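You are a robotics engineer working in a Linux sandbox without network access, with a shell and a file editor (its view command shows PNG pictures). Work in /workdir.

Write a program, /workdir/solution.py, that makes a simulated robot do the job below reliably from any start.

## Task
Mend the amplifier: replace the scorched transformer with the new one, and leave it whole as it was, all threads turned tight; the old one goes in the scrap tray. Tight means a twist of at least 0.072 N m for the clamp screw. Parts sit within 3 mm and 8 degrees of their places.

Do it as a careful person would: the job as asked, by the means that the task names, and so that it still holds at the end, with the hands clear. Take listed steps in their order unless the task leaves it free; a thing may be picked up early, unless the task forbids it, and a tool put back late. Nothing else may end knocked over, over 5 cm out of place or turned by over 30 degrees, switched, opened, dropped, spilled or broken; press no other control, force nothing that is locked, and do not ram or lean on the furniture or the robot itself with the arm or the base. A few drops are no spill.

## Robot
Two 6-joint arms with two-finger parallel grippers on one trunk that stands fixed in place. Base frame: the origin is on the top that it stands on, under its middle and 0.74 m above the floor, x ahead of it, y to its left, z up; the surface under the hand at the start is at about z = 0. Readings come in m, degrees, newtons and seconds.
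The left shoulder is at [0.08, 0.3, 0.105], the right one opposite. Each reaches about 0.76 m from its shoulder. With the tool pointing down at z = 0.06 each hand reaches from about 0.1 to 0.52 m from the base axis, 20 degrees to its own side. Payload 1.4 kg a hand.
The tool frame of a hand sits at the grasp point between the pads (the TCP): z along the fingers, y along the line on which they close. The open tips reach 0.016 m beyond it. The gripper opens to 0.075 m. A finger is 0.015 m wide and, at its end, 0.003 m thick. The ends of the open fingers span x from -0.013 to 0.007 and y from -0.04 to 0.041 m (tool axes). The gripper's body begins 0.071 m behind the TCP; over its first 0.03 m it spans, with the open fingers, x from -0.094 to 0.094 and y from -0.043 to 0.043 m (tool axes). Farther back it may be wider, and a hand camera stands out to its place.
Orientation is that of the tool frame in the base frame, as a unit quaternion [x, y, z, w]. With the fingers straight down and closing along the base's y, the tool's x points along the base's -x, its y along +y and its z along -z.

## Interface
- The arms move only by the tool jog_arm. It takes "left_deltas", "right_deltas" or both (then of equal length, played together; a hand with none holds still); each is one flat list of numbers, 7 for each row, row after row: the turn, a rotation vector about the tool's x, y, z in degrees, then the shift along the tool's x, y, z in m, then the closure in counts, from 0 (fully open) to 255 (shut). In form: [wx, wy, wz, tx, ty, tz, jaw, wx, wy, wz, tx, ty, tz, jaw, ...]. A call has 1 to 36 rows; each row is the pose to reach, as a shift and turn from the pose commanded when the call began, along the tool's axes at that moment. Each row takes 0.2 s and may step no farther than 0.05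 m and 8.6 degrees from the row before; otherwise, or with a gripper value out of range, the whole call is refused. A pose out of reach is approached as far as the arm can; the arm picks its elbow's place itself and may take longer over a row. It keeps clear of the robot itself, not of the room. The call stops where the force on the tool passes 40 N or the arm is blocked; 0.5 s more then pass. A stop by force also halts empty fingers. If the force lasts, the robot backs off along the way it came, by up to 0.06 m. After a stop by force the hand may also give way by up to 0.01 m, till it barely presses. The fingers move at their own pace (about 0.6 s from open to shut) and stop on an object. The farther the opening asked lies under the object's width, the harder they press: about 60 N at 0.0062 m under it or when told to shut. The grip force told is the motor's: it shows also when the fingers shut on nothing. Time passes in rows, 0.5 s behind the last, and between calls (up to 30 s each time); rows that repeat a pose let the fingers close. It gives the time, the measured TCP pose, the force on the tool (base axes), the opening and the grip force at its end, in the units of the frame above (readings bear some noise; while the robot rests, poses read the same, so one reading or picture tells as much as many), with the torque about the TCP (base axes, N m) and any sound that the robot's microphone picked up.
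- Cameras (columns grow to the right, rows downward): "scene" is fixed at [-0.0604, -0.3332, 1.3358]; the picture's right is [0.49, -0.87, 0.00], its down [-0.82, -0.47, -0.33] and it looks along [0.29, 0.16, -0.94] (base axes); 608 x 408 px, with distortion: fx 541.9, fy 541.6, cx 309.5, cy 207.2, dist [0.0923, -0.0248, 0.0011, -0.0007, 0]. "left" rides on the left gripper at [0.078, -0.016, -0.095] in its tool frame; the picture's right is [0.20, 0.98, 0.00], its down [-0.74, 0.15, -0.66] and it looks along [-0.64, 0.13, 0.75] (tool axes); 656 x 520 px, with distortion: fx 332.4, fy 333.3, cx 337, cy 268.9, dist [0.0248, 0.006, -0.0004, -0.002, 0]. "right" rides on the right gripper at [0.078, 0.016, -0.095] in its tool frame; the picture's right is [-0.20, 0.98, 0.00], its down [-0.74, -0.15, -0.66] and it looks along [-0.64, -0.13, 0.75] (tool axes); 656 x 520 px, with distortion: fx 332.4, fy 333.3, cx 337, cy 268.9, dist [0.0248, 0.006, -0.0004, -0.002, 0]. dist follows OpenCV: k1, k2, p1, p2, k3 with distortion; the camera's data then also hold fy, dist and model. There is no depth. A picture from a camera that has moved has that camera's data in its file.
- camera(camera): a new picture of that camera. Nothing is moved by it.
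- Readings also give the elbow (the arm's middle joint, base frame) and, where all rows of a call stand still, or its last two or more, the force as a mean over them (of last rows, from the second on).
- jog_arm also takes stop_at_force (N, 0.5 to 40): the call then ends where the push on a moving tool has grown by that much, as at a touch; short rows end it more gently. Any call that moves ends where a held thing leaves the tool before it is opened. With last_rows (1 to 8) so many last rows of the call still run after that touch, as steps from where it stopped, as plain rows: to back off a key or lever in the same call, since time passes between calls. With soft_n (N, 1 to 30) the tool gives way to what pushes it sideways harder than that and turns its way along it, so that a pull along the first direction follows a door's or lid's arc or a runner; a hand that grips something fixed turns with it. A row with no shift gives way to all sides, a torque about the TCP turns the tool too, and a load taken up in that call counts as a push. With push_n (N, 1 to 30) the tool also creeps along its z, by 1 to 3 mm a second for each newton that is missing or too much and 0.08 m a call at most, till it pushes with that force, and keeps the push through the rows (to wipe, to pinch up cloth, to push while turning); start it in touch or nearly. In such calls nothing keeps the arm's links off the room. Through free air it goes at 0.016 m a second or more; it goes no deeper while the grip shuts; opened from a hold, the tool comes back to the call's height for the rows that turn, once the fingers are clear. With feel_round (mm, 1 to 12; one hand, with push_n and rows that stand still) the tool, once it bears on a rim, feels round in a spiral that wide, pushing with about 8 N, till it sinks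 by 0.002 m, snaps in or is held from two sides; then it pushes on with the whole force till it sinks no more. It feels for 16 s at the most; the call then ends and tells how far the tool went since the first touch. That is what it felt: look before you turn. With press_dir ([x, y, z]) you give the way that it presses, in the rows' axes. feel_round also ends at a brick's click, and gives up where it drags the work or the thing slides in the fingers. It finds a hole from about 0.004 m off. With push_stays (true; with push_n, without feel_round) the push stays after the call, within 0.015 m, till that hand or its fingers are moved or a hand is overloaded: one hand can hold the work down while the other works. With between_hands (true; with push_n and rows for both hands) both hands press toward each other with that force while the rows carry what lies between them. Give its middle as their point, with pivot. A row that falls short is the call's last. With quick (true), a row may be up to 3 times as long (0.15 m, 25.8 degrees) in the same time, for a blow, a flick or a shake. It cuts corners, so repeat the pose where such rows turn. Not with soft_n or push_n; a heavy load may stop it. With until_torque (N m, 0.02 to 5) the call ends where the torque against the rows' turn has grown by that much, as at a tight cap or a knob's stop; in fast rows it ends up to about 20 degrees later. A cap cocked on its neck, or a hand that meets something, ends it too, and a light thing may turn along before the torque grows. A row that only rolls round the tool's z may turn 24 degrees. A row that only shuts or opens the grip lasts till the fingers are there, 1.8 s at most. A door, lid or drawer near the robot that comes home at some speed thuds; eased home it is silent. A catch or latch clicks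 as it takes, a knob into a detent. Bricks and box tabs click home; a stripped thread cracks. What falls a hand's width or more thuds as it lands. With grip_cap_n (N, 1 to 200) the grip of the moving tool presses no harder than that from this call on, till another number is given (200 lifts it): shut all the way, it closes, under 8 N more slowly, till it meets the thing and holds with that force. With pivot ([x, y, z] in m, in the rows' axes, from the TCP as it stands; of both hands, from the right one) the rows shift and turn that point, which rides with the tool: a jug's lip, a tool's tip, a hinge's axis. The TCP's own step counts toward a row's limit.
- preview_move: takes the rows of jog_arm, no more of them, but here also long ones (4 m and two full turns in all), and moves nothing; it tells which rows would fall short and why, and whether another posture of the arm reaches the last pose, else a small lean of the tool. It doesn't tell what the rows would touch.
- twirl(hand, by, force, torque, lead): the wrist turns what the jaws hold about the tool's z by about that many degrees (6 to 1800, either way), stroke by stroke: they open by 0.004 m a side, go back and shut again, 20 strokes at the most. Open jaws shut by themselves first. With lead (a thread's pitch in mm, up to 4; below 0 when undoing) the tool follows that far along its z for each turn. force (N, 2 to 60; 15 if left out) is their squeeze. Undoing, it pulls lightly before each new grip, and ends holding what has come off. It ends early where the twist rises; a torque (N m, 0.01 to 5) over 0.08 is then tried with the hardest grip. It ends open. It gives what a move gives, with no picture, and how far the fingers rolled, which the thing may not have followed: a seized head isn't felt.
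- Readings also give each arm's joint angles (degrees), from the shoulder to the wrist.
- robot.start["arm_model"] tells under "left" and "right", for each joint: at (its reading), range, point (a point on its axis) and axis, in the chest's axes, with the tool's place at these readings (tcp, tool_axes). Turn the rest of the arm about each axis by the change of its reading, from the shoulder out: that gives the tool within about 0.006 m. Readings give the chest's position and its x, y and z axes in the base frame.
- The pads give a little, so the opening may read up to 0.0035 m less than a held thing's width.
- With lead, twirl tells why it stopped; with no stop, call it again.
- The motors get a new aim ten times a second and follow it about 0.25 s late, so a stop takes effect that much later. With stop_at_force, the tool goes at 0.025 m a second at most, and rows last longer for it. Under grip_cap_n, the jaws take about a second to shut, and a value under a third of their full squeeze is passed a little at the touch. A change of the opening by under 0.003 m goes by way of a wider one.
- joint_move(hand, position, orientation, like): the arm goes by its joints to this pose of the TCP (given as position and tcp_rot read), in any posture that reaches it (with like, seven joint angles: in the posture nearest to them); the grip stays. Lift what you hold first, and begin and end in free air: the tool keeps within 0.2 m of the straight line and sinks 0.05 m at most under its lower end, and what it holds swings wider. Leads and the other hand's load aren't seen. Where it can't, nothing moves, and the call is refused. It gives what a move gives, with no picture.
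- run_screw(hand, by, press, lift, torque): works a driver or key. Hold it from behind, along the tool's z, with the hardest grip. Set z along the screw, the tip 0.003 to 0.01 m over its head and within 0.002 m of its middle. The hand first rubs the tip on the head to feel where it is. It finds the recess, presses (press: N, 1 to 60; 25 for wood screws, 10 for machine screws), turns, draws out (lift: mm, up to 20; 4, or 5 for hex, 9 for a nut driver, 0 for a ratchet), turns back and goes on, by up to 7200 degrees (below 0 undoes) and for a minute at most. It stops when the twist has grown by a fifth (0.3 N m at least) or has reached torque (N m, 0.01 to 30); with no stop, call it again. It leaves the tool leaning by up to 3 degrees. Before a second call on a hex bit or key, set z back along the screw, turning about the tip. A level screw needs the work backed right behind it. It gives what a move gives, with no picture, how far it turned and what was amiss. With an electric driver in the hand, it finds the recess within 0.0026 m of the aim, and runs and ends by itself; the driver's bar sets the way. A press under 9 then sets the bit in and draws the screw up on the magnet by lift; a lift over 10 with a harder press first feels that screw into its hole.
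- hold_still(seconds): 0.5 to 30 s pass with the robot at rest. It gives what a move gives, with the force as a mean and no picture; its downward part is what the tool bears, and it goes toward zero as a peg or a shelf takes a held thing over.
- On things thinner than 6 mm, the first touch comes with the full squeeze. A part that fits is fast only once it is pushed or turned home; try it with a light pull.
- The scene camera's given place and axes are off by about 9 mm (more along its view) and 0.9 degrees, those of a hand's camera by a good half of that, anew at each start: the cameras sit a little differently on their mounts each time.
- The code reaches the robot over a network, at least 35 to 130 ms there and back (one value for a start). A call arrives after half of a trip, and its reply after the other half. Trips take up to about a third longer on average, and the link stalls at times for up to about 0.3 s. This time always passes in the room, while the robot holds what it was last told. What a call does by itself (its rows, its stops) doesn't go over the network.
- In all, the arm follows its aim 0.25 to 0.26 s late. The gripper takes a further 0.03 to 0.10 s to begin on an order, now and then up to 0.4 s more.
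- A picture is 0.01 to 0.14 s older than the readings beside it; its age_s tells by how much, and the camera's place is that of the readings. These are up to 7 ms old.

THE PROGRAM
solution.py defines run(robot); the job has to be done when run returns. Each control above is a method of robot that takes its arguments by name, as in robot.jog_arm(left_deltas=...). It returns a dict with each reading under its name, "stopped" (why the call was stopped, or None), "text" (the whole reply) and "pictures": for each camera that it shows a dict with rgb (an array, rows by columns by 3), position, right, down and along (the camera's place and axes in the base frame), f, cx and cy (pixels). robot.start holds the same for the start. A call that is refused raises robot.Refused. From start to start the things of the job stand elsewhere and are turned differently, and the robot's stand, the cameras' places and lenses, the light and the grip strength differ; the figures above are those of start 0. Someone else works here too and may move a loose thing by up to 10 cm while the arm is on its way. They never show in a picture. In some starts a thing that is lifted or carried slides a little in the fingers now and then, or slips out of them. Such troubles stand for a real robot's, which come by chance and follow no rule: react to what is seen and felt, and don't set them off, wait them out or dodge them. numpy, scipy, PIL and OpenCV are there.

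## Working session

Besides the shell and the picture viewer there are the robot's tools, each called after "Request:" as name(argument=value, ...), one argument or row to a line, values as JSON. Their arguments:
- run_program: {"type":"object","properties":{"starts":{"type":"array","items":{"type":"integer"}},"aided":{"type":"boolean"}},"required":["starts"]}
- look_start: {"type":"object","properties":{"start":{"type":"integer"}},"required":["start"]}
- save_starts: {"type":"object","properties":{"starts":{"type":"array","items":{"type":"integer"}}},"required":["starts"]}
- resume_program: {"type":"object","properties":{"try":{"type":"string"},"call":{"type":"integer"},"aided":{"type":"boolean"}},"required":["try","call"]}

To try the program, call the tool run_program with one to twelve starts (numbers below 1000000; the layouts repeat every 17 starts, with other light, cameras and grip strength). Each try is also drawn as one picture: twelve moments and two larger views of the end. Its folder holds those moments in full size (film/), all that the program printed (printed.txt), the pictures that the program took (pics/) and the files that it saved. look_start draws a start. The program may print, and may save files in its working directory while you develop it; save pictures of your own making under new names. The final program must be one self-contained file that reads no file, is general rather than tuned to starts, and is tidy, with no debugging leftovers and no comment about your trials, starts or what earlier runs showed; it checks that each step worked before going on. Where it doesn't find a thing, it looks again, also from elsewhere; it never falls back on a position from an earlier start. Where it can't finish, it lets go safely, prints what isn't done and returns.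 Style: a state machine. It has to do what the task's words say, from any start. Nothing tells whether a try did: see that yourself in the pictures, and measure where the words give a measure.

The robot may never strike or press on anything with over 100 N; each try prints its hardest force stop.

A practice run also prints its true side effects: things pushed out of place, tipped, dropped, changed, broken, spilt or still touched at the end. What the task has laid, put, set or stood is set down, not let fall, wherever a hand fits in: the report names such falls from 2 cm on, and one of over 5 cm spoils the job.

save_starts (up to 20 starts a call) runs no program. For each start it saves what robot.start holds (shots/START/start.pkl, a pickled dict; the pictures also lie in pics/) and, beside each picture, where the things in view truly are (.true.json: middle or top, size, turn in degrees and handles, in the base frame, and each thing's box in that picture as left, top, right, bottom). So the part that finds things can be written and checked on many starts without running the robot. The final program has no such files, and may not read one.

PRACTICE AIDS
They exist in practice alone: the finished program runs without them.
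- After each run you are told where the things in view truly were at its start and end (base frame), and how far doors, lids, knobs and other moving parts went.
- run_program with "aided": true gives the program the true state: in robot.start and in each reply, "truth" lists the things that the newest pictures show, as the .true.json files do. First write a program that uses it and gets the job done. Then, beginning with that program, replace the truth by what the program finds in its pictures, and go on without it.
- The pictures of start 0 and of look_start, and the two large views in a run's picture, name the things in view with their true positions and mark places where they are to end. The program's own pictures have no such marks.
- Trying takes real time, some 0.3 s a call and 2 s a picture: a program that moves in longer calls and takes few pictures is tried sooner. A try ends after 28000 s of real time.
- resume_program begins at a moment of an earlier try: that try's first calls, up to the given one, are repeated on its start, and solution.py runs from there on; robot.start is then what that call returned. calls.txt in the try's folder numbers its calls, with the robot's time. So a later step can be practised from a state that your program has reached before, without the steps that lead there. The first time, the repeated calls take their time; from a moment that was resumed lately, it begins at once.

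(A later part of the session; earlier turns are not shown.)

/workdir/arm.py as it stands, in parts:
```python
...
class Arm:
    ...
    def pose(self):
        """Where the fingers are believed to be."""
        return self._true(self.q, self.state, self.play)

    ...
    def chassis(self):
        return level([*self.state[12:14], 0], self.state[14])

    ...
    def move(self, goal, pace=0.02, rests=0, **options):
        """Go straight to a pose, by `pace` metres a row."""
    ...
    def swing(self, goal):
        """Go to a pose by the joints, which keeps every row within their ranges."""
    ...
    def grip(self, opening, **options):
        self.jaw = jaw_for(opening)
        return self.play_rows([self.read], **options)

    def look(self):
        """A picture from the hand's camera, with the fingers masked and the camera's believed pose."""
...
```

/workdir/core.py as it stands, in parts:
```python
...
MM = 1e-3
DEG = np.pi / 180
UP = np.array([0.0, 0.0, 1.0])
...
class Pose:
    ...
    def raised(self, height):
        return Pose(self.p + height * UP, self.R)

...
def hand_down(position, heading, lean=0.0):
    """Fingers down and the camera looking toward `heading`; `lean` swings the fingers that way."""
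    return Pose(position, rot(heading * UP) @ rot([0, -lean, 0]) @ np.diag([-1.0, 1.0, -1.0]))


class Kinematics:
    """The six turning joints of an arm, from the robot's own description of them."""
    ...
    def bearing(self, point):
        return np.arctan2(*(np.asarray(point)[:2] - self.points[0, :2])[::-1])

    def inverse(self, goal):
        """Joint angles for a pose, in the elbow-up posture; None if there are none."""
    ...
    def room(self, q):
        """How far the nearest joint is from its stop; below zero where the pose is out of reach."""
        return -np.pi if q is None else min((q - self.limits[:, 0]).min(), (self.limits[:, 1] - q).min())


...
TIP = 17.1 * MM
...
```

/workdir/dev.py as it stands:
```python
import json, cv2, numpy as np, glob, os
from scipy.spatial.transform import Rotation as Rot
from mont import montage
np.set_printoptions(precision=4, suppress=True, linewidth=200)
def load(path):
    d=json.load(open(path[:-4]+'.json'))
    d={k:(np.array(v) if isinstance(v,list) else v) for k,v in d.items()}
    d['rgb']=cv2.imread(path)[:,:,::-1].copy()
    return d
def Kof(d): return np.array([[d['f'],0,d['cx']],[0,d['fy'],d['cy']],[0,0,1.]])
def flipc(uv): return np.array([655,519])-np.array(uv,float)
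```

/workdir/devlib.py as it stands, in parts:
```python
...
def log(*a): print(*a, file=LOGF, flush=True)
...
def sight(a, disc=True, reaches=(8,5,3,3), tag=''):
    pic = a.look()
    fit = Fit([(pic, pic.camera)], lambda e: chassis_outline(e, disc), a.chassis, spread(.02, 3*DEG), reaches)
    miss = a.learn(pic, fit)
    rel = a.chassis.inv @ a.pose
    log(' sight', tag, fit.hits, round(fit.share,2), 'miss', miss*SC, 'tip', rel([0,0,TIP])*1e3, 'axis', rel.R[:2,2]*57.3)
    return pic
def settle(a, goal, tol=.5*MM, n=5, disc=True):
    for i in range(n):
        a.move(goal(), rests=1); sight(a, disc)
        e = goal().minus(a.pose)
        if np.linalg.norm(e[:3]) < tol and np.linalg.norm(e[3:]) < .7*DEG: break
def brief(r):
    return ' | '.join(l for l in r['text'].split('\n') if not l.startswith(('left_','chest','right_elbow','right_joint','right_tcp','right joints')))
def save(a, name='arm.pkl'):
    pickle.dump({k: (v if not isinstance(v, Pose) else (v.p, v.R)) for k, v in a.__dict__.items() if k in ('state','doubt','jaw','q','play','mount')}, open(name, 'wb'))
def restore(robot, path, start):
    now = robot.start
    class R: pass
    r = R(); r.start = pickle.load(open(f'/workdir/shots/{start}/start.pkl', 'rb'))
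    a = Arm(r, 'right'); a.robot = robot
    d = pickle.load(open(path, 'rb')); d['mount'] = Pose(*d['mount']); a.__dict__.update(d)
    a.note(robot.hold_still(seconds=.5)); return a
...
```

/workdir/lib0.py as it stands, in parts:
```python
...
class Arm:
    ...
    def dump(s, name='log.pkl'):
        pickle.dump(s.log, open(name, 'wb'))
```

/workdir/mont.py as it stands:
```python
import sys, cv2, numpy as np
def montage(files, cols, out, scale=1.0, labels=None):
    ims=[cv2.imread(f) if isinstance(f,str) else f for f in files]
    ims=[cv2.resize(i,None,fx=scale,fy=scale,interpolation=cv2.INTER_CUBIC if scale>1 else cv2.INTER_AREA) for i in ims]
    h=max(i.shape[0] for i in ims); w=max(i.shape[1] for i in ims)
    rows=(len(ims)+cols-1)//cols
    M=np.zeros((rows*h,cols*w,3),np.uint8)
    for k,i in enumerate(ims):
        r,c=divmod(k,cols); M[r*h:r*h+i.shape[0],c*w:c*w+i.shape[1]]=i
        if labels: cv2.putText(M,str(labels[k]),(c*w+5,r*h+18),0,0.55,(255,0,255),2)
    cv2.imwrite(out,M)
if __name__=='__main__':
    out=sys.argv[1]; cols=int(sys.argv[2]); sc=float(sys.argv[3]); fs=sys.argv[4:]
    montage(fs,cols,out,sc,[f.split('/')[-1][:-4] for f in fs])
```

```bash
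cd /workdir && cat > r1.py <<'EOF'
from core import *
import pickle
s=pickle.load(open('shots/11/start.pkl','rb'))
K=Kinematics(s,'right')
print(K.points[0], np.degrees(K.limits))
for z in (.02,.04,.07,.10,.13,.16,.2):
    row=[]
    for lean in (-20,-10,0,10,15,20,25,30,40):
        ok=[r for r in np.arange(.1,.75,.005) if K.room(K.inverse(hand_down(K.points[0]*[1,1,0]+[r*np.cos(.9),r*np.sin(.9),z],.9,lean*DEG)))>3*DEG]
        row.append(f'{lean}:{ok[0]:.2f}-{ok[-1]:.3f}' if ok else f'{lean}:none')
    print(z,*row)
EOF
python3 r1.py
python3 -c "
from dev import *
ims=[cv2.imread(f'runs/008_start11/pics/{n}_right.png')[::-1,::-1][130:400,150:500].copy() for n in (283,285)]
montage(ims,2,'view/a.png',2)"
```

```text
[ 0.0601 -0.3001  0.0641] [[-148.  173.]
 [ -88.  118.]
 [   2.  175.]
 [ -88.   88.]
 [   2.  178.]
 [-118.  118.]]
0.02 -20:0.10-0.340 -10:0.10-0.400 0:0.10-0.460 10:0.10-0.505 15:0.10-0.530 20:0.10-0.550 25:0.10-0.575 30:0.10-0.595 40:0.11-0.640
0.04 -20:0.10-0.320 -10:0.10-0.385 0:0.10-0.450 10:0.10-0.500 15:0.10-0.520 20:0.10-0.545 25:0.10-0.565 30:0.10-0.590 40:0.10-0.635
0.07 -20:0.10-0.280 -10:0.10-0.360 0:0.10-0.425 10:0.10-0.485 15:0.10-0.510 20:0.10-0.530 25:0.10-0.555 30:0.10-0.580 40:0.10-0.625
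0.1 -20:0.10-0.210 -10:0.10-0.315 0:0.10-0.400 10:0.10-0.465 15:0.10-0.495 20:0.10-0.520 25:0.10-0.540 30:0.10-0.565 40:0.10-0.610
0.13 -20:none -10:0.14-0.235 0:0.10-0.360 10:0.10-0.440 15:0.10-0.475 20:0.10-0.500 25:0.10-0.525 30:0.10-0.550 40:0.10-0.595
0.16 -20:none -10:none 0:0.17-0.285 10:0.11-0.405 15:0.10-0.445 20:0.10-0.480 25:0.10-0.505 30:0.10-0.530 40:0.10-0.580
0.2 -20:none -10:none 0:none 10:0.21-0.310 15:0.16-0.385 20:0.13-0.435 25:0.11-0.470 30:0.10-0.500 40:0.10-0.555[ WARN:0@0.185] global loadsave.cpp:275 findDecoder imread_('runs/008_start11/pics/283_right.png'): can't open/read file: check file path/integrity
Traceback (most recent call last):
  File "<string>", line 3, in <module>
    ims=[cv2.imread(f'runs/008_start11/pics/{n}_right.png')[::-1,::-1][130:400,150:500].copy() for n in (283,285)]
         ~~~~~~~~~~~~~~~~~~~~~~~~~~~~~~~~~~~~~~~~~~~~~~~~~~^^^^^^^^^^^
TypeError: 'NoneType' object is not subscriptable
```

View /workdir/view/a.png

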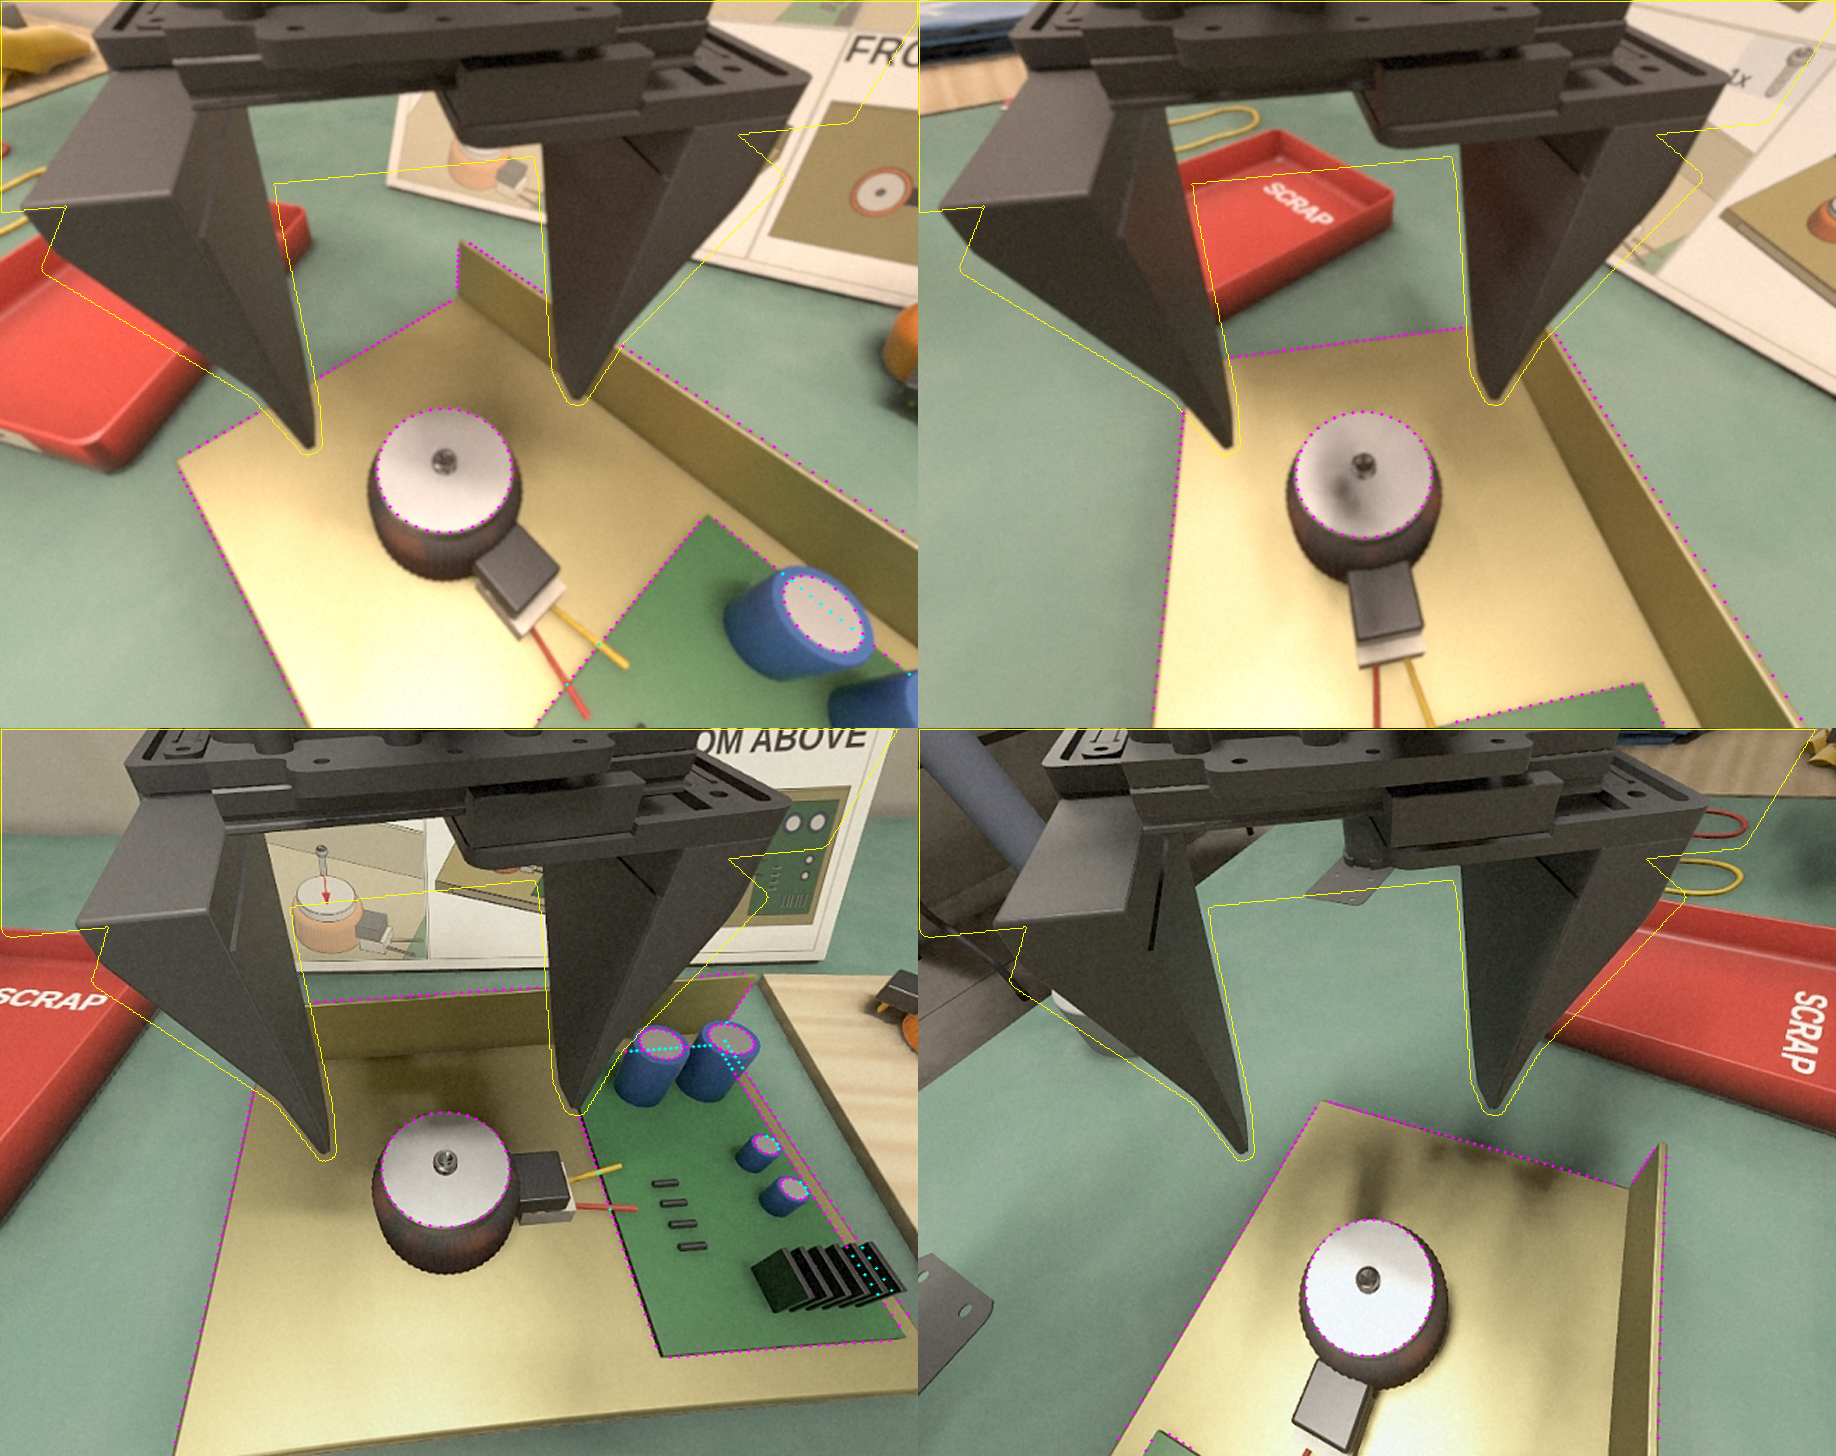

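```bash
cd /workdir && tail -2 runs/008_start11/calls.txt; cat >> devlib.py <<'EOF'
def things(robot, *keys):
    return [(t['name'],t['centre'], t['yaw'], t['tilt']) for t in robot.camera(camera='right')['truth'] if any(k in t['name'] for k in keys)]
def keep(pic, a, name):
    cv2.imwrite(name+'.png', pic.rgb[::-1,::-1,::-1])
    pickle.dump(dict(rgb=pic.rgb, focus=pic.focus, centre=pic.centre, dist=pic.dist, hidden=pic.hidden, cam=(pic.camera.p,pic.camera.R), hand=(a.pose.p,a.pose.R), chassis=(a.chassis.p,a.chassis.R), opening=a.opening), open(name+'.pkl','wb'))
EOF
cat > exp.py <<'EOF'

def run(robot):
    a = restore(robot, '/workdir/runs/008_start11/arm16.pkl', 11)
    b = a.kinematics.bearing(a.chassis.p)
    C = lambda x, y, tip, h, lean=0: a.chassis @ hand_down([x*MM, y*MM, tip*MM+TIP], h*DEG, lean*DEG)
    n = [0]
    def see(tag, disc=False):
        p = sight(a, disc, tag=tag); keep(p, a, f'k{n[0]:02d}_{tag}'); n[0] += 1
        log(tag, things(robot, 'clamp', 'scorched'))
    a.move(a.pose.raised(.02)); a.grip(.062)
    a.swing(C(0,0,80,150)); sight(a); see('above', True)
    settle(a, lambda: C(0,0,64,150), n=2)
    settle(a, lambda: C(0,0,52.5,150), n=2); see('around', True)
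    log(brief(a.grip(0, grip_cap_n=20))); see('gripped')
    log(brief(a.move(C(0,0,62,150), pace=.004, rests=1))); see('lift10')
    log(brief(a.move(C(0,0,90,150), pace=.01, rests=1))); see('lift38')
    a.move(C(-62,-42,90,150)); sight(a, False)
    a.move(C(-62,-42,42,150), pace=.01); see('low')
    for tip in (34, 31, 29, 28):
        log(brief(a.move(C(-62,-42,tip,150), pace=.002, rests=2))); see(f'down{tip}')
    a.grip(.062); see('released')
    a.move(C(-62,-42,80,150)); see('parked'); 
    a.grip(.075)
    a.move(C(0,0,80,180)); see('bare'); 
    a.move(C(0,0,60,120)); see('bare2');
    a.move(C(0,0,60,180,25)); see('lean'); 
    save(a)
EOF
sh mk
```

```text
253 249.9 s camera
254 252.3 s jog_arm
```

Request:
resume_program(
  try="008_start11",
  call=254,
  aided=true,
)

```text
start 11: the program ran to its end; ended at 292 s after 57 calls; force stops 0; side effects: none; picture: runs/009_start11/film.png
truly, at the start (base frame, m): amplifier chassis middle [0.287, -0.157, 0.031], turned -86.0 degrees; new transformer middle [0.381, -0.412, 0.024], turned 41.0 degrees; clamp disc middle [0.276, -0.122, 0.053], turned -86.0 degrees; clamp screw middle [0.276, -0.122, 0.052], turned -86.0 degrees; scorched transformer middle [0.277, -0.132, 0.037], turned -86.0 degrees; scrap top [0.377, 0.147, 0.004], turned -97.0 degrees; yellow test lead middle [0.32, 0.32, 0.003]; leaflet middle [0.558, -0.181, 0.133], turned -90.0 degrees; scrap tray middle [0.377, 0.147, 0.015], turned -97.0 degrees; red test lead middle [0.319, 0.43, 0.003]; spares board middle [0.298, -0.424, 0.011], turned -94.0 degrees; yellow plug middle [0.196, 0.293, 0.007], turned -90.0 degrees; yellow plug middle [0.196, 0.347, 0.007], turned -90.0 degrees; cross screwdriver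 middle [0.293, -0.486, 0.024], turned -4.0 degrees; red plug middle [0.206, 0.457, 0.007], turned -90.0 degrees; blue test lead middle [0.319, -0.61, 0.003]
truly, at the end (base frame, m): amplifier chassis middle [0.286, -0.157, 0.031], turned -86.0 degrees; new transformer middle [0.381, -0.412, 0.024], turned 41.0 degrees; clamp disc middle [0.231, -0.064, 0.029], turned -90.0 degrees; clamp screw middle [0.231, -0.065, 0.034], turned 110.0 degrees; scorched transformer middle [0.277, -0.132, 0.037], turned -86.0 degrees; scrap top [0.377, 0.147, 0.004], turned -97.0 degrees; yellow test lead middle [0.32, 0.32, 0.003]; scrap tray middle [0.377, 0.147, 0.015], turned -97.0 degrees; red test lead middle [0.319, 0.43, 0.003]; yellow plug middle [0.196, 0.293, 0.007], turned -90.0 degrees; yellow plug middle [0.196, 0.347, 0.007], turned -90.0 degrees; red plug middle [0.206, 0.403, 0.007], turned -90.0 degrees; leaflet middle [0.558, -0.181, 0.133], turned -90.0 degrees; red plug middle [0.206, 0.457, 0.007], turned -90.0 degrees; spares board middle [0.298, -0.424, 0.011], turned -94.0 degrees; yellow polishing cloth middle [0.519, 0.61, 0.017], its own corners [[0.501, 0.616, 0.001], [0.475, 0.54, 0.001], [0.579, 0.601, 0.001], [0.61, 0.663, 0.001]], 22% lying open
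```

```bash
cd /workdir && cut -c1-250 runs/009_start11/log.txt | sed 's/right_//g'; python3 -c "
from dev import *
fs=sorted(glob.glob('runs/009_start11/k*.png'))
fs=[fs[i] for i in (0,2,3,4,5,9,11,12,14)]
ims=[cv2.imread(f)[150:430,160:480].copy() for f in fs]
montage(ims,3,'view/a.png',1.7,[os.path.basename(f) for f in fs])"
```

```text
 sight  206 0.94 miss [-0.22  0.52  0.11  0.08 -0.2   0.09] tip [ 0.64  1.39 80.2 ] axis [ 0.13 -0.15]
 sight above 206 0.94 miss [-0.02 -0.02  0.03  0.02 -0.05  0.01] tip [ 0.62  1.44 80.19] axis [ 0.14 -0.17]
above [('clamp disc', [0.276, -0.123, 0.053], -90.0, 0), ('clamp screw', [0.276, -0.122, 0.056], 110.0, 0), ('scorched transformer', [0.277, -0.132, 0.037], -86.0, 0)]
 sight  193 0.93 miss [ 0.13  0.56 -0.08  0.03 -0.07  0.05] tip [ 0.73 -0.5  63.95] axis [ 0.04 -0.06]
 sight  193 0.94 miss [ 0.01  0.05  0.05  0.08 -0.09  0.03] tip [ 0.22  0.08 64.  ] axis [ 0.04 -0.05]
 sight  172 0.89 miss [-0.57  0.29  0.22  0.19 -0.01  0.03] tip [-0.04 -0.01 52.27] axis [-0.17  0.47]
 sight around 172 0.89 miss [-0.01  0.03  0.    0.08 -0.02  0.02] tip [-0.06  0.01 52.27] axis [-0.15  0.46]
around [('clamp disc', [0.276, -0.123, 0.053], -90.0, 0), ('clamp screw', [0.276, -0.122, 0.056], 110.0, 0), ('scorched transformer', [0.277, -0.132, 0.037], -86.0, 0)]
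time_s: 265.7 | position: [0.2753, -0.1167, 0.0704] | ft_force: [3.0, 2.2, 1.3] | mean force: [-0.06, -0.11, -0.22] | torque: [-0.02, 0.07, 0.07] | width: 0.0468 | gripper_force: 15.9
 sight gripped 140 0.94 miss [ 0.39 -0.14  0.04  0.   -0.2  -0.03] tip [-0.69 -0.28 52.43] axis [-0.21  0.37]
gripped [('clamp disc', [0.276, -0.123, 0.053], -90.0, 0), ('clamp screw', [0.276, -0.122, 0.056], 110.0, 0), ('scorched transformer', [0.277, -0.132, 0.037], -86.0, 0)]
time_s: 267.9 | position: [0.277, -0.1184, 0.0794] | ft_force: [1.4, 2.0, 0.0] | torque: [-0.03, 0.02, -0.01] | width: 0.0468 | gripper_force: 16.3
 sight lift10 151 0.94 miss [ 0.3  -0.19  0.05 -0.02 -0.07 -0.05] tip [-0.19  0.32 61.45] axis [0.05 0.01]
lift10 [('clamp disc', [0.276, -0.123, 0.062], -90.0, 0), ('clamp screw', [0.276, -0.123, 0.061], 110.0, 0), ('scorched transformer', [0.277, -0.132, 0.037], -86.0, 0)]
time_s: 270.0 | position: [0.2761, -0.1181, 0.1074] | ft_force: [-0.7, -0.4, -1.4] | torque: [0.03, -0.04, -0.01] | width: 0.0468 | gripper_force: 16.4
 sight lift38 171 0.93 miss [ 0.24 -0.01 -0.39 -0.01 -0.11 -0.08] tip [-0.19  0.05 89.67] axis [-0.04  0.08]
lift38 [('clamp disc', [0.276, -0.123, 0.09], -90.0, 0), ('clamp screw', [0.276, -0.123, 0.089], 110.0, 0), ('scorched transformer', [0.277, -0.132, 0.037], -86.0, 0)]
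 sight  55 0.73 miss [-0.05  0.25  0.95  0.33  0.    0.07] tip [-62.81 -42.98  90.59] axis [-0.13  0.  ]
 sight low 11 0.29 miss [-0.82  2.    0.14  0.05 -0.13  0.22] tip [-59.87 -41.21  42.25] axis [-0.06  0.38]
low [('clamp disc', [0.231, -0.066, 0.042], -91.0, 1), ('clamp screw', [0.231, -0.066, 0.041], 110.0, 1), ('scorched transformer', [0.277, -0.132, 0.037], -86.0, 0)]
time_s: 275.6 | position: [0.23, -0.0568, 0.0522] | ft_force: [-0.3, -0.8, 0.7] | mean force: [-0.38, -0.21, 1.05] | torque: [0.01, -0.02, 0.0] | width: 0.0468 | gripper_force: 16.0
 sight down34 15 0.38 miss [-0.17  0.22 -0.15  0.07 -0.06  0.07] tip [-61.06 -41.41  34.16] axis [ 0.2  -0.21]
down34 [('clamp disc', [0.231, -0.064, 0.034], -90.0, 1), ('clamp screw', [0.231, -0.065, 0.034], 110.0, 0), ('scorched transformer', [0.277, -0.132, 0.037], -86.0, 0)]
time_s: 277.2 | position: [0.2297, -0.0559, 0.0495] | ft_force: [-0.3, -2.1, -0.7] | mean force: [-1.07, -1.9, -0.56] | torque: [-0.06, -0.01, 0.02] | width: 0.0468 | gripper_force: 16.0
 sight down31 17 0.42 miss [-0.33  0.91  0.12 -0.09 -0.03  0.1 ] tip [-61.53 -41.59  31.34] axis [ 0.27 -0.3 ]
down31 [('clamp disc', [0.231, -0.064, 0.031], -90.0, 1), ('clamp screw', [0.231, -0.065, 0.034], 110.0, 0), ('scorched transformer', [0.277, -0.132, 0.037], -86.0, 0)]
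time_s: 278.9 | position: [0.2291, -0.0558, 0.0474] | ft_force: [1.0, 1.6, 1.3] | mean force: [2.15, 1.44, 1.17] | torque: [-0.03, 0.05, 0.03] | width: 0.0468 | gripper_force: 16.1
 sight down29 16 0.43 miss [-0.61  1.   -0.42  0.03 -0.13  0.21] tip [-61.45 -42.05  29.1 ] axis [0.12 0.44]
down29 [('clamp disc', [0.231, -0.064, 0.029], -90.0, 1), ('clamp screw', [0.231, -0.065, 0.034], 110.0, 0), ('scorched transformer', [0.277, -0.132, 0.037], -86.0, 0)]
time_s: 280.9 | position: [0.2301, -0.0566, 0.047] | ft_force: [-1.6, -0.8, 4.4] | mean force: [-0.61, -0.37, 4.35] | torque: [0.01, -0.07, 0.02] | width: 0.0468 | gripper_force: 16.2
 sight down28 14 0.38 miss [-0.42  0.46 -0.51  0.02 -0.11  0.17] tip [-61.44 -41.82  28.96] axis [0.05 0.15]
down28 [('clamp disc', [0.231, -0.064, 0.029], -90.0, 0), ('clamp screw', [0.231, -0.065, 0.034], 110.0, 0), ('scorched transformer', [0.277, -0.132, 0.037], -86.0, 0)]
 sight released 19 0.5 miss [-0.08  0.21  0.01  0.03 -0.14  0.19] tip [-61.25 -41.73  29.24] axis [0.08 0.2 ]
released [('clamp disc', [0.231, -0.064, 0.029], -90.0, 0), ('clamp screw', [0.231, -0.065, 0.034], 110.0, 0), ('scorched transformer', [0.277, -0.132, 0.037], -86.0, 0)]
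 sight parked 61 0.97 miss [-0.76  0.11  0.85  0.57 -0.2   0.14] tip [-64.07 -41.35  75.76] axis [-0.  -0.2]
parked [('clamp disc', [0.231, -0.064, 0.029], -90.0, 0), ('clamp screw', [0.231, -0.065, 0.034], 110.0, 0), ('scorched transformer', [0.277, -0.132, 0.037], -86.0, 0)]
 sight bare 124 0.91 miss [-0.07  0.49  0.17  0.38 -0.19  0.17] tip [-1.64 -0.92 80.69] axis [0.44 0.03]
bare [('clamp disc', [0.231, -0.064, 0.029], -90.0, 0), ('clamp screw', [0.231, -0.065, 0.034], 110.0, 0), ('scorched transformer', [0.277, -0.132, 0.037], -86.0, 0)]
 sight bare2 149 0.78 miss [-0.63  0.49 -0.39 -0.21 -0.31  0.03] tip [ 1.16  0.87 61.39] axis [-0.56 -0.16]
bare2 [('clamp disc', [0.231, -0.064, 0.029], -90.0, 0), ('clamp screw', [0.231, -0.065, 0.034], 110.0, 0), ('scorched transformer', [0.277, -0.132, 0.037], -86.0, 0)]
 sight lean 89 0.86 miss [-0.99 -0.7  -0.29  0.18  0.41 -0.2 ] tip [-9.12  1.07 61.78] axis [-23.86   0.27]
lean [('clamp disc', [0.231, -0.064, 0.029], -90.0, 0), ('clamp screw', [0.231, -0.065, 0.034], 110.0, 0), ('scorched transformer', [0.277, -0.132, 0.037], -86.0, 0)]
```

View /workdir/view/a.png

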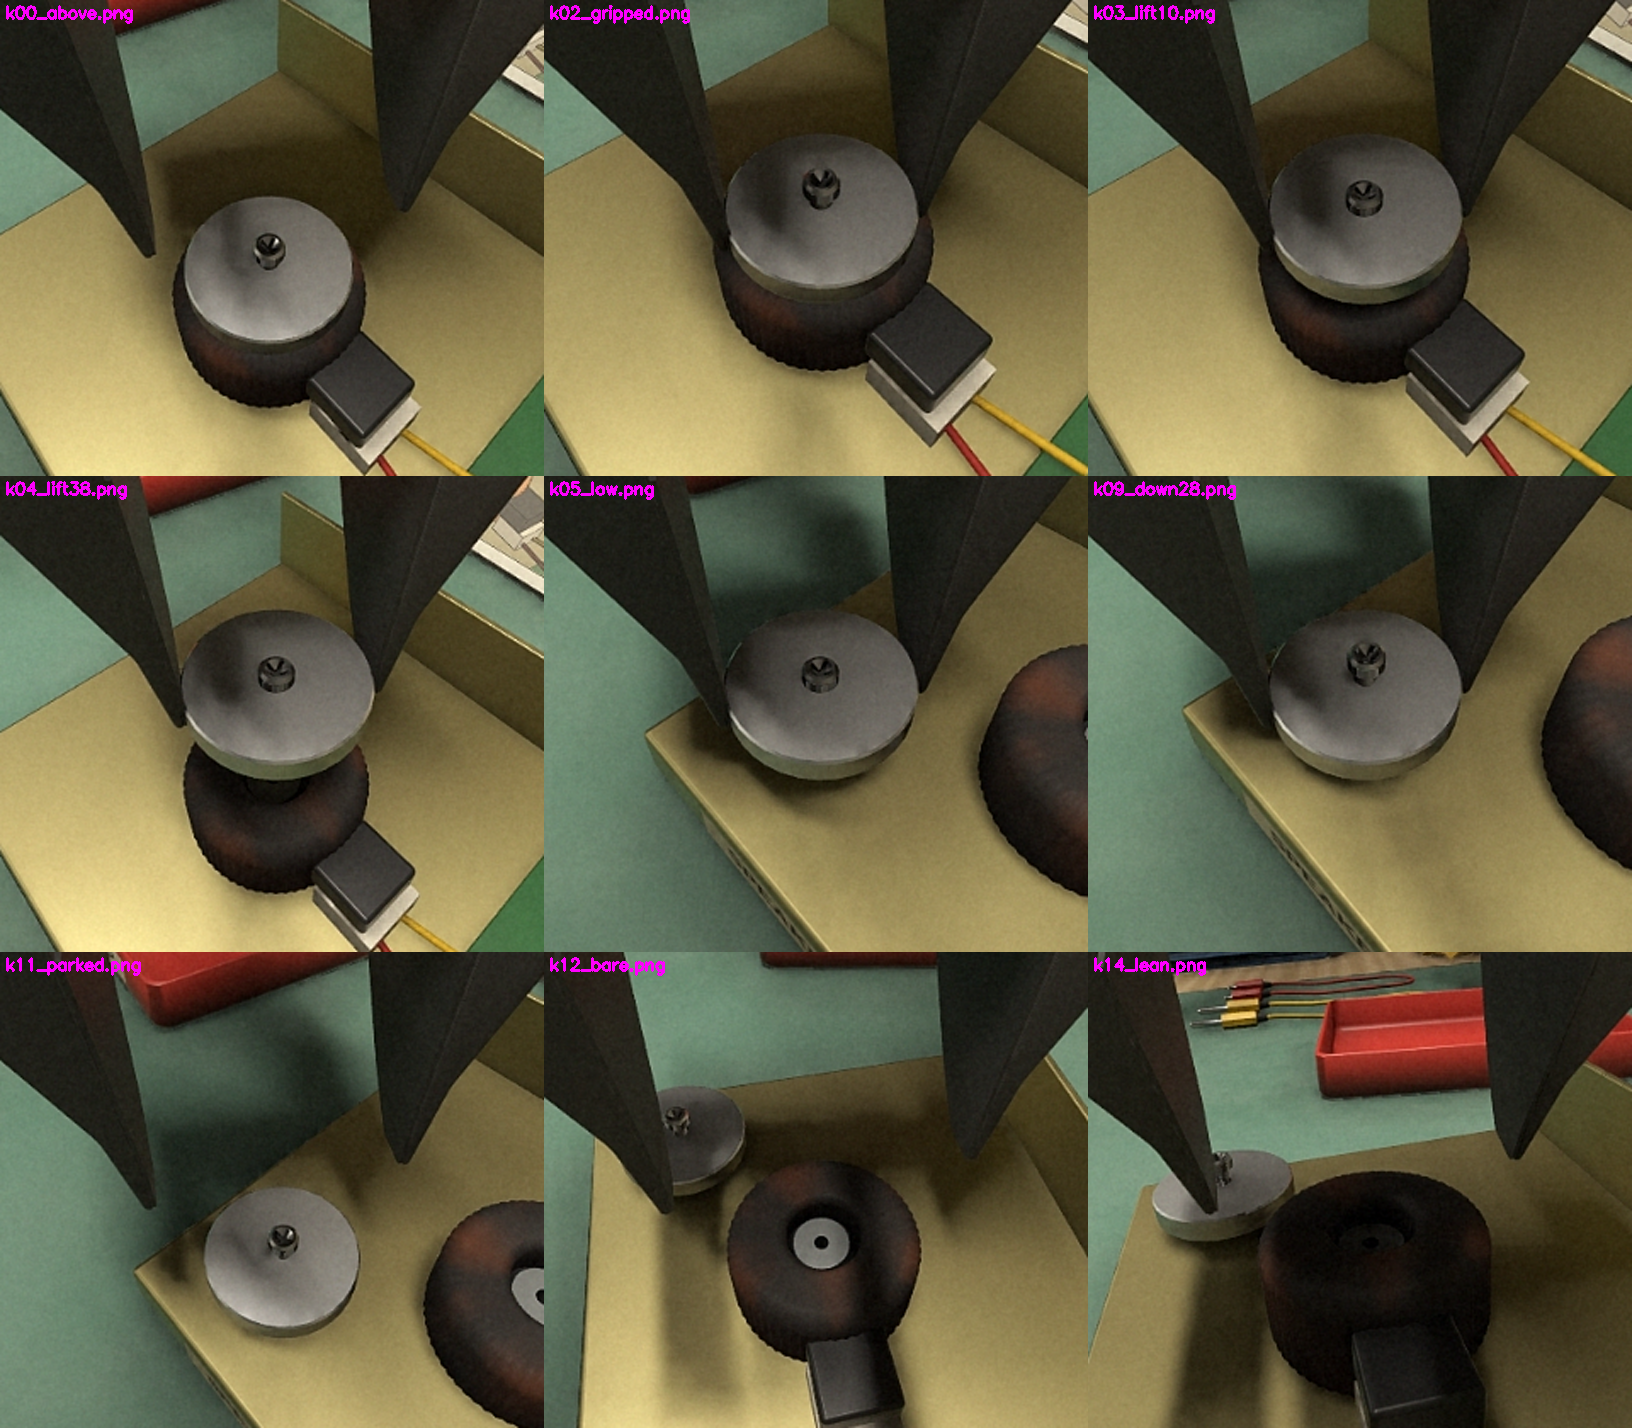

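```bash
cd /workdir && tail -1 runs/009_start11/calls.txt; cat > exp.py <<'EOF'

def run(robot):
    a = restore(robot, '/workdir/runs/009_start11/arm.pkl', 11)
    b = a.kinematics.bearing(a.chassis.p)
    C = lambda x, y, z, h, lean=0: a.chassis @ hand_down([x*MM, y*MM, z*MM], h*DEG, lean*DEG)
    n = [0]
    def see(tag, learn=True, keys=('scorched',)):
        p = sight(a, False, tag=tag) if learn else a.look()
        keep(p, a, f'k{n[0]:02d}_{tag}'); n[0] += 1
        log(tag, things(robot, *keys))
    a.move(C(0,0,75,160,20)); see('above')
    settle(a, lambda: C(0,0,70,160,20), n=2, disc=False)
    settle(a, lambda: C(0,0,44,160,20), n=2, disc=False); see('around')
    log(brief(a.grip(0, grip_cap_n=40))); see('gripped')
    for z in (47, 52, 60, 75, 100):
        log(brief(a.move(C(0,0,z,160,20), pace=.003, rests=2))); see(f'lift{z}')
    t = np.array([.335,.13,0]); bt = a.kinematics.bearing(t)
    log(brief(a.swing(hand_down(t+.10*UP, bt, 20*DEG)))); see('tray', False)
    log(brief(a.move(hand_down(t+.045*UP, bt, 20*DEG), pace=.01))); see('tray', False)
    log(brief(a.move(hand_down(t+.015*UP, bt, 20*DEG), pace=.003, stop_at_force=6))); log(a.pose.p); see('trayd', False)
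    log(brief(a.grip(.075))); see('rel', False)
    a.move(hand_down(t+.10*UP, bt, 20*DEG)); see('up', False)
    for x,y,z,h,l in ((0,0,110,180,5),(10,0,80,180,0),(15,0,70,120,0),(15,0,70,60,0),(20,0,70,20,0),(20,0,70,215,0),(25,0,65,90,15)):
        a.swing(C(x,y,z,h,l)); see('seat')
    save(a, 'arm_seat.pkl')
    a.move(a.pose.raised(.05))
    t = np.array([.374,-.418,0]); bt = a.kinematics.bearing(t)
    for z,h,l in ((.13,0,10),(.09,0,0),(.075,-45,0),(.075,-100,0),(.075,50,0),(.075,100,0),(.07,-100,15)):
        a.swing(hand_down(t+z*UP, bt+h*DEG, l*DEG)); see('new', False, ('new',))
    save(a)
EOF
sh mk
```

```text
311 292.4 s camera
```

Request:
resume_program(
  try="009_start11",
  call=311,
  aided=true,
)

```text
start 11: the program ran to its end; ended at 369 s after 90 calls; force stops 0; side effects: none; picture: runs/010_start11/film.png
truly, at the start (base frame, m): amplifier chassis middle [0.287, -0.157, 0.031], turned -86.0 degrees; new transformer middle [0.381, -0.412, 0.024], turned 41.0 degrees; clamp disc middle [0.276, -0.122, 0.053], turned -86.0 degrees; clamp screw middle [0.276, -0.122, 0.052], turned -86.0 degrees; scorched transformer middle [0.277, -0.132, 0.037], turned -86.0 degrees; scrap top [0.377, 0.147, 0.004], turned -97.0 degrees; yellow test lead middle [0.32, 0.32, 0.003]; leaflet middle [0.558, -0.181, 0.133], turned -90.0 degrees; scrap tray middle [0.377, 0.147, 0.015], turned -97.0 degrees; red test lead middle [0.319, 0.43, 0.003]; spares board middle [0.298, -0.424, 0.011], turned -94.0 degrees; yellow plug middle [0.196, 0.293, 0.007], turned -90.0 degrees; yellow plug middle [0.196, 0.347, 0.007], turned -90.0 degrees; cross screwdriver middle [0.293, -0.486, 0.024], turned -4.0 degrees; red plug middle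 [0.206, 0.457, 0.007], turned -90.0 degrees; blue test lead middle [0.319, -0.61, 0.003]
truly, at the end (base frame, m): amplifier chassis middle [0.286, -0.157, 0.031], turned -86.0 degrees; new transformer middle [0.381, -0.412, 0.024], turned 41.0 degrees; clamp disc middle [0.231, -0.064, 0.029], turned -90.0 degrees; clamp screw middle [0.231, -0.065, 0.034], turned 110.0 degrees; scorched transformer middle [0.341, 0.113, 0.026], turned -99.0 degrees; scrap top [0.377, 0.146, 0.004], turned -97.0 degrees; spares board middle [0.298, -0.424, 0.011], turned -94.0 degrees; cross screwdriver middle [0.293, -0.486, 0.024], turned -4.0 degrees; yellow test lead middle [0.32, 0.32, 0.003]; scrap tray middle [0.377, 0.146, 0.015], turned -97.0 degrees; red test lead middle [0.319, 0.43, 0.003]; blue test lead middle [0.319, -0.61, 0.003]; yellow plug middle [0.196, 0.293, 0.007], turned -90.0 degrees; yellow plug middle [0.196, 0.347, 0.007], turned -90.0 degrees; blue plug middle [0.196, -0.583, 0.007], turned -90.0 degrees; red plug middle [0.206, 0.457, 0.007], turned -90.0 degrees
```

```bash
cd /workdir && cut -c1-200 runs/010_start11/log.txt | sed 's/right_//g' | head -52; python3 -c "
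from dev import *
fs=sorted(glob.glob('runs/010_start11/k*.png'))
print([os.path.basename(f) for f in fs])
fs=[fs[i] for i in (2,7,8,10,12,14,15,16,21)]
ims=[cv2.imread(f) for f in fs]
montage(ims,3,'view/a.png',.9,[os.path.basename(f) for f in fs])"
```

```text
 sight above 111 0.85 miss [-0.81  0.05  0.22  0.03  0.2  -0.25] tip [-4.66  2.06 58.77] axis [-18.52   6.71]
above [('scorched transformer', [0.277, -0.132, 0.037], -86.0, 0)]
 sight  100 0.78 miss [-0.21 -0.06  0.05  0.07  0.05 -0.01] tip [-5.51  2.66 54.11] axis [-18.55   6.71]
 sight  99 0.77 miss [-0.32  0.11 -0.07 -0.02 -0.05  0.06] tip [-4.89  0.8  52.67] axis [-18.42   6.65]
 sight  98 0.78 miss [-0.58 -0.09  0.12 -0.06  0.06 -0.22] tip [-5.28  2.04 29.18] axis [-18.36   6.65]
 sight  98 0.78 miss [-0.54  0.34 -0.38  0.17  0.06  0.02] tip [-5.5   2.57 27.35] axis [-18.19   6.42]
 sight around 98 0.78 miss [-0.14  0.15 -0.17  0.11 -0.01 -0.02] tip [-5.46  2.63 27.4 ] axis [-18.16   6.43]
around [('scorched transformer', [0.277, -0.132, 0.037], -86.0, 0)]
time_s: 301.7 | position: [0.2769, -0.1169, 0.0448] | ft_force: [-0.6, -0.4, -0.7] | mean force: [-0.07, 0.03, 0.39] | torque: [0.05, 0.02, 0.01] | width: 0.0576 | 
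 sight gripped 92 0.75 miss [ 0.44 -0.25 -0.12  0.05 -0.08 -0.1 ] tip [-5.68  2.48 27.26] axis [-18.28   6.7 ]
gripped [('scorched transformer', [0.277, -0.132, 0.037], -86.0, 0)]
time_s: 303.3 | position: [0.2762, -0.1174, 0.0466] | ft_force: [0.4, 0.6, -4.5] | mean force: [0.61, 0.64, -4.47] | torque: [0.06, -0.07, 0.03] | width: 0.0576 | g
 sight lift47 97 0.8 miss [ 0.16  0.03  0.31  0.08 -0.16 -0.14] tip [-5.44  1.47 28.58] axis [-18.23   6.46]
lift47 [('scorched transformer', [0.276, -0.132, 0.038], -86.0, 0)]
time_s: 305.1 | position: [0.2766, -0.1182, 0.0538] | ft_force: [0.0, 0.8, -4.3] | mean force: [0.85, 1.38, -4.82] | torque: [0.03, -0.04, 0.01] | width: 0.0576 | g
 sight lift52 83 0.67 miss [ 0.06  0.    0.02  0.14 -0.06 -0.04] tip [-5.33  1.43 35.72] axis [-18.47   6.77]
lift52 [('scorched transformer', [0.276, -0.133, 0.046], -86.0, 0)]
time_s: 306.9 | position: [0.2763, -0.1177, 0.0619] | ft_force: [0.1, 1.1, -4.3] | mean force: [0.29, 0.37, -5.14] | torque: [0.06, -0.04, 0.01] | width: 0.0576 | g
 sight lift60 77 0.62 miss [ 0.06 -0.28  0.38 -0.38  0.45  0.08] tip [-5.35  1.38 43.62] axis [-18.39   6.61]
lift60 [('scorched transformer', [0.276, -0.133, 0.053], -86.0, 0)]
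time_s: 309.3 | position: [0.2768, -0.1192, 0.0782] | ft_force: [-0.1, 0.2, -3.3] | mean force: [-0.23, 0.35, -4.31] | torque: [0.05, -0.06, 0.02] | width: 0.0576 | right
 sight lift75 85 0.66 miss [ 0.19 -0.17  0.23 -0.17  0.3   0.07] tip [-4.36  1.27 59.92] axis [-18.19   6.32]
lift75 [('scorched transformer', [0.276, -0.133, 0.07], -86.0, 1)]
time_s: 312.3 | position: [0.276, -0.1191, 0.1008] | ft_force: [0.3, 0.5, -4.4] | mean force: [0.43, -0.33, -5.12] | torque: [0.06, -0.04, 0.02] | width: 0.0576 | g
 sight lift100 86 0.63 miss [ 0.39  0.38  0.02  0.23 -0.02  0.03] tip [-3.79  1.06 82.5 ] axis [-18.32   6.94]
lift100 [('scorched transformer', [0.276, -0.134, 0.092], -86.0, 0)]
time_s: 315.3 | position: [0.3406, 0.134, 0.1074] | ft_force: [-4.7, -7.1, -5.2] | torque: [0.07, -0.04, 0.06] | width: 0.0576 | gripper_force: 32.0
tray [('scorched transformer', [0.34, 0.117, 0.093], -99.0, 1)]
time_s: 317.4 | position: [0.3417, 0.1347, 0.0478] | ft_force: [-3.5, -5.1, -4.7] | torque: [0.03, 0.0, 0.01] | width: 0.0576 | gripper_force: 32.0
tray [('scorched transformer', [0.341, 0.116, 0.033], -100.0, 0)]
time_s: 318.6 | position: [0.3416, 0.1336, 0.0464] | ft_force: [-2.2, -4.0, -3.6] | torque: [0.02, -0.02, -0.01] | width: 0.0576 | gripper_force: 32.0 | stopped in row 2 
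[0.33 0.13 0.04]
trayd [('scorched transformer', [0.341, 0.115, 0.032], -100.0, 1)]
time_s: 319.7 | position: [0.342, 0.1339, 0.0464] | ft_force: [-0.5, -1.5, -0.5] | mean force: [-0.03, 0.58, -1.05] | torque: [0.0, 0.02, 0.0] | width: 0.0745 | gri
rel [('scorched transformer', [0.341, 0.113, 0.026], -99.0, 11)]
up [('scorched transformer', [0.341, 0.113, 0.026], -99.0, 11)]
 sight seat 124 0.94 miss [ 0.22  0.48  0.47  0.31 -0.2  -0.09] tip [-1.03 -0.39 92.27] axis [-4.76  0.14]
seat [('scorched transformer', [0.341, 0.113, 0.026], -99.0, 11)]
 sight seat 124 0.83 miss [-0.58  0.79 -0.17  0.15 -0.01  0.14] tip [ 9.29  0.58 63.93] axis [ 0.02 -0.08]
seat [('scorched transformer', [0.341, 0.113, 0.026], -99.0, 11)]
 sight seat 177 0.78 miss [-0.19  0.04 -0.31 -0.26 -0.16  0.09] tip [15.21  0.69 51.8 ] axis [-0.47  0.05]
seat [('scorched transformer', [0.341, 0.113, 0.026], -99.0, 11)]
 sight seat 216 0.84 miss [-0.6  -0.37 -0.61 -0.47  0.21  0.16] tip [14.74 -0.11 53.96] axis [-0.13  0.36]
seat [('scorched transformer', [0.341, 0.113, 0.026], -99.0, 11)]
 sight seat 168 0.75 miss [-0.5  -1.02 -0.8  -0.61  0.39 -0.  ] tip [19.81 -0.49 53.09] axis [-0.08  0.05]
seat [('scorched transformer', [0.341, 0.113, 0.026], -99.0, 11)]
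 sight seat 158 0.89 miss [-0.48  1.3   0.81  0.57  0.1   0.18] tip [22.23  0.01 51.14] axis [ 0.95 -0.35]
seat [('scorched transformer', [0.341, 0.113, 0.026], -99.0, 11)]
 sight seat 173 0.75 miss [-0.57  0.25 -0.22 -0.25  0.   -0.14] tip [23.31  4.08 49.7 ] axis [-1.02 14.78]
seat [('scorched transformer', [0.341, 0.113, 0.026], -99.0, 11)]
new [('new transformer', [0.381, -0.412, 0.024], 41.0, 0)]
new [('new transformer', [0.381, -0.412, 0.024], 41.0, 0)]
['k00_above.png', 'k01_around.png', 'k02_gripped.png', 'k03_lift47.png', 'k04_lift52.png', 'k05_lift60.png', 'k06_lift75.png', 'k07_lift100.png', 'k08_tray.png', 'k09_tray.png', 'k10_trayd.png', 'k11_rel.png', 'k12_up.png', 'k13_seat.png', 'k14_seat.png', 'k15_seat.png', 'k16_seat.png', 'k17_seat.png', 'k18_seat.png', 'k19_seat.png', 'k20_new.png', 'k21_new.png', 'k22_new.png', 'k23_new.png', 'k24_new.png', 'k25_new.png', 'k26_new.png']
```

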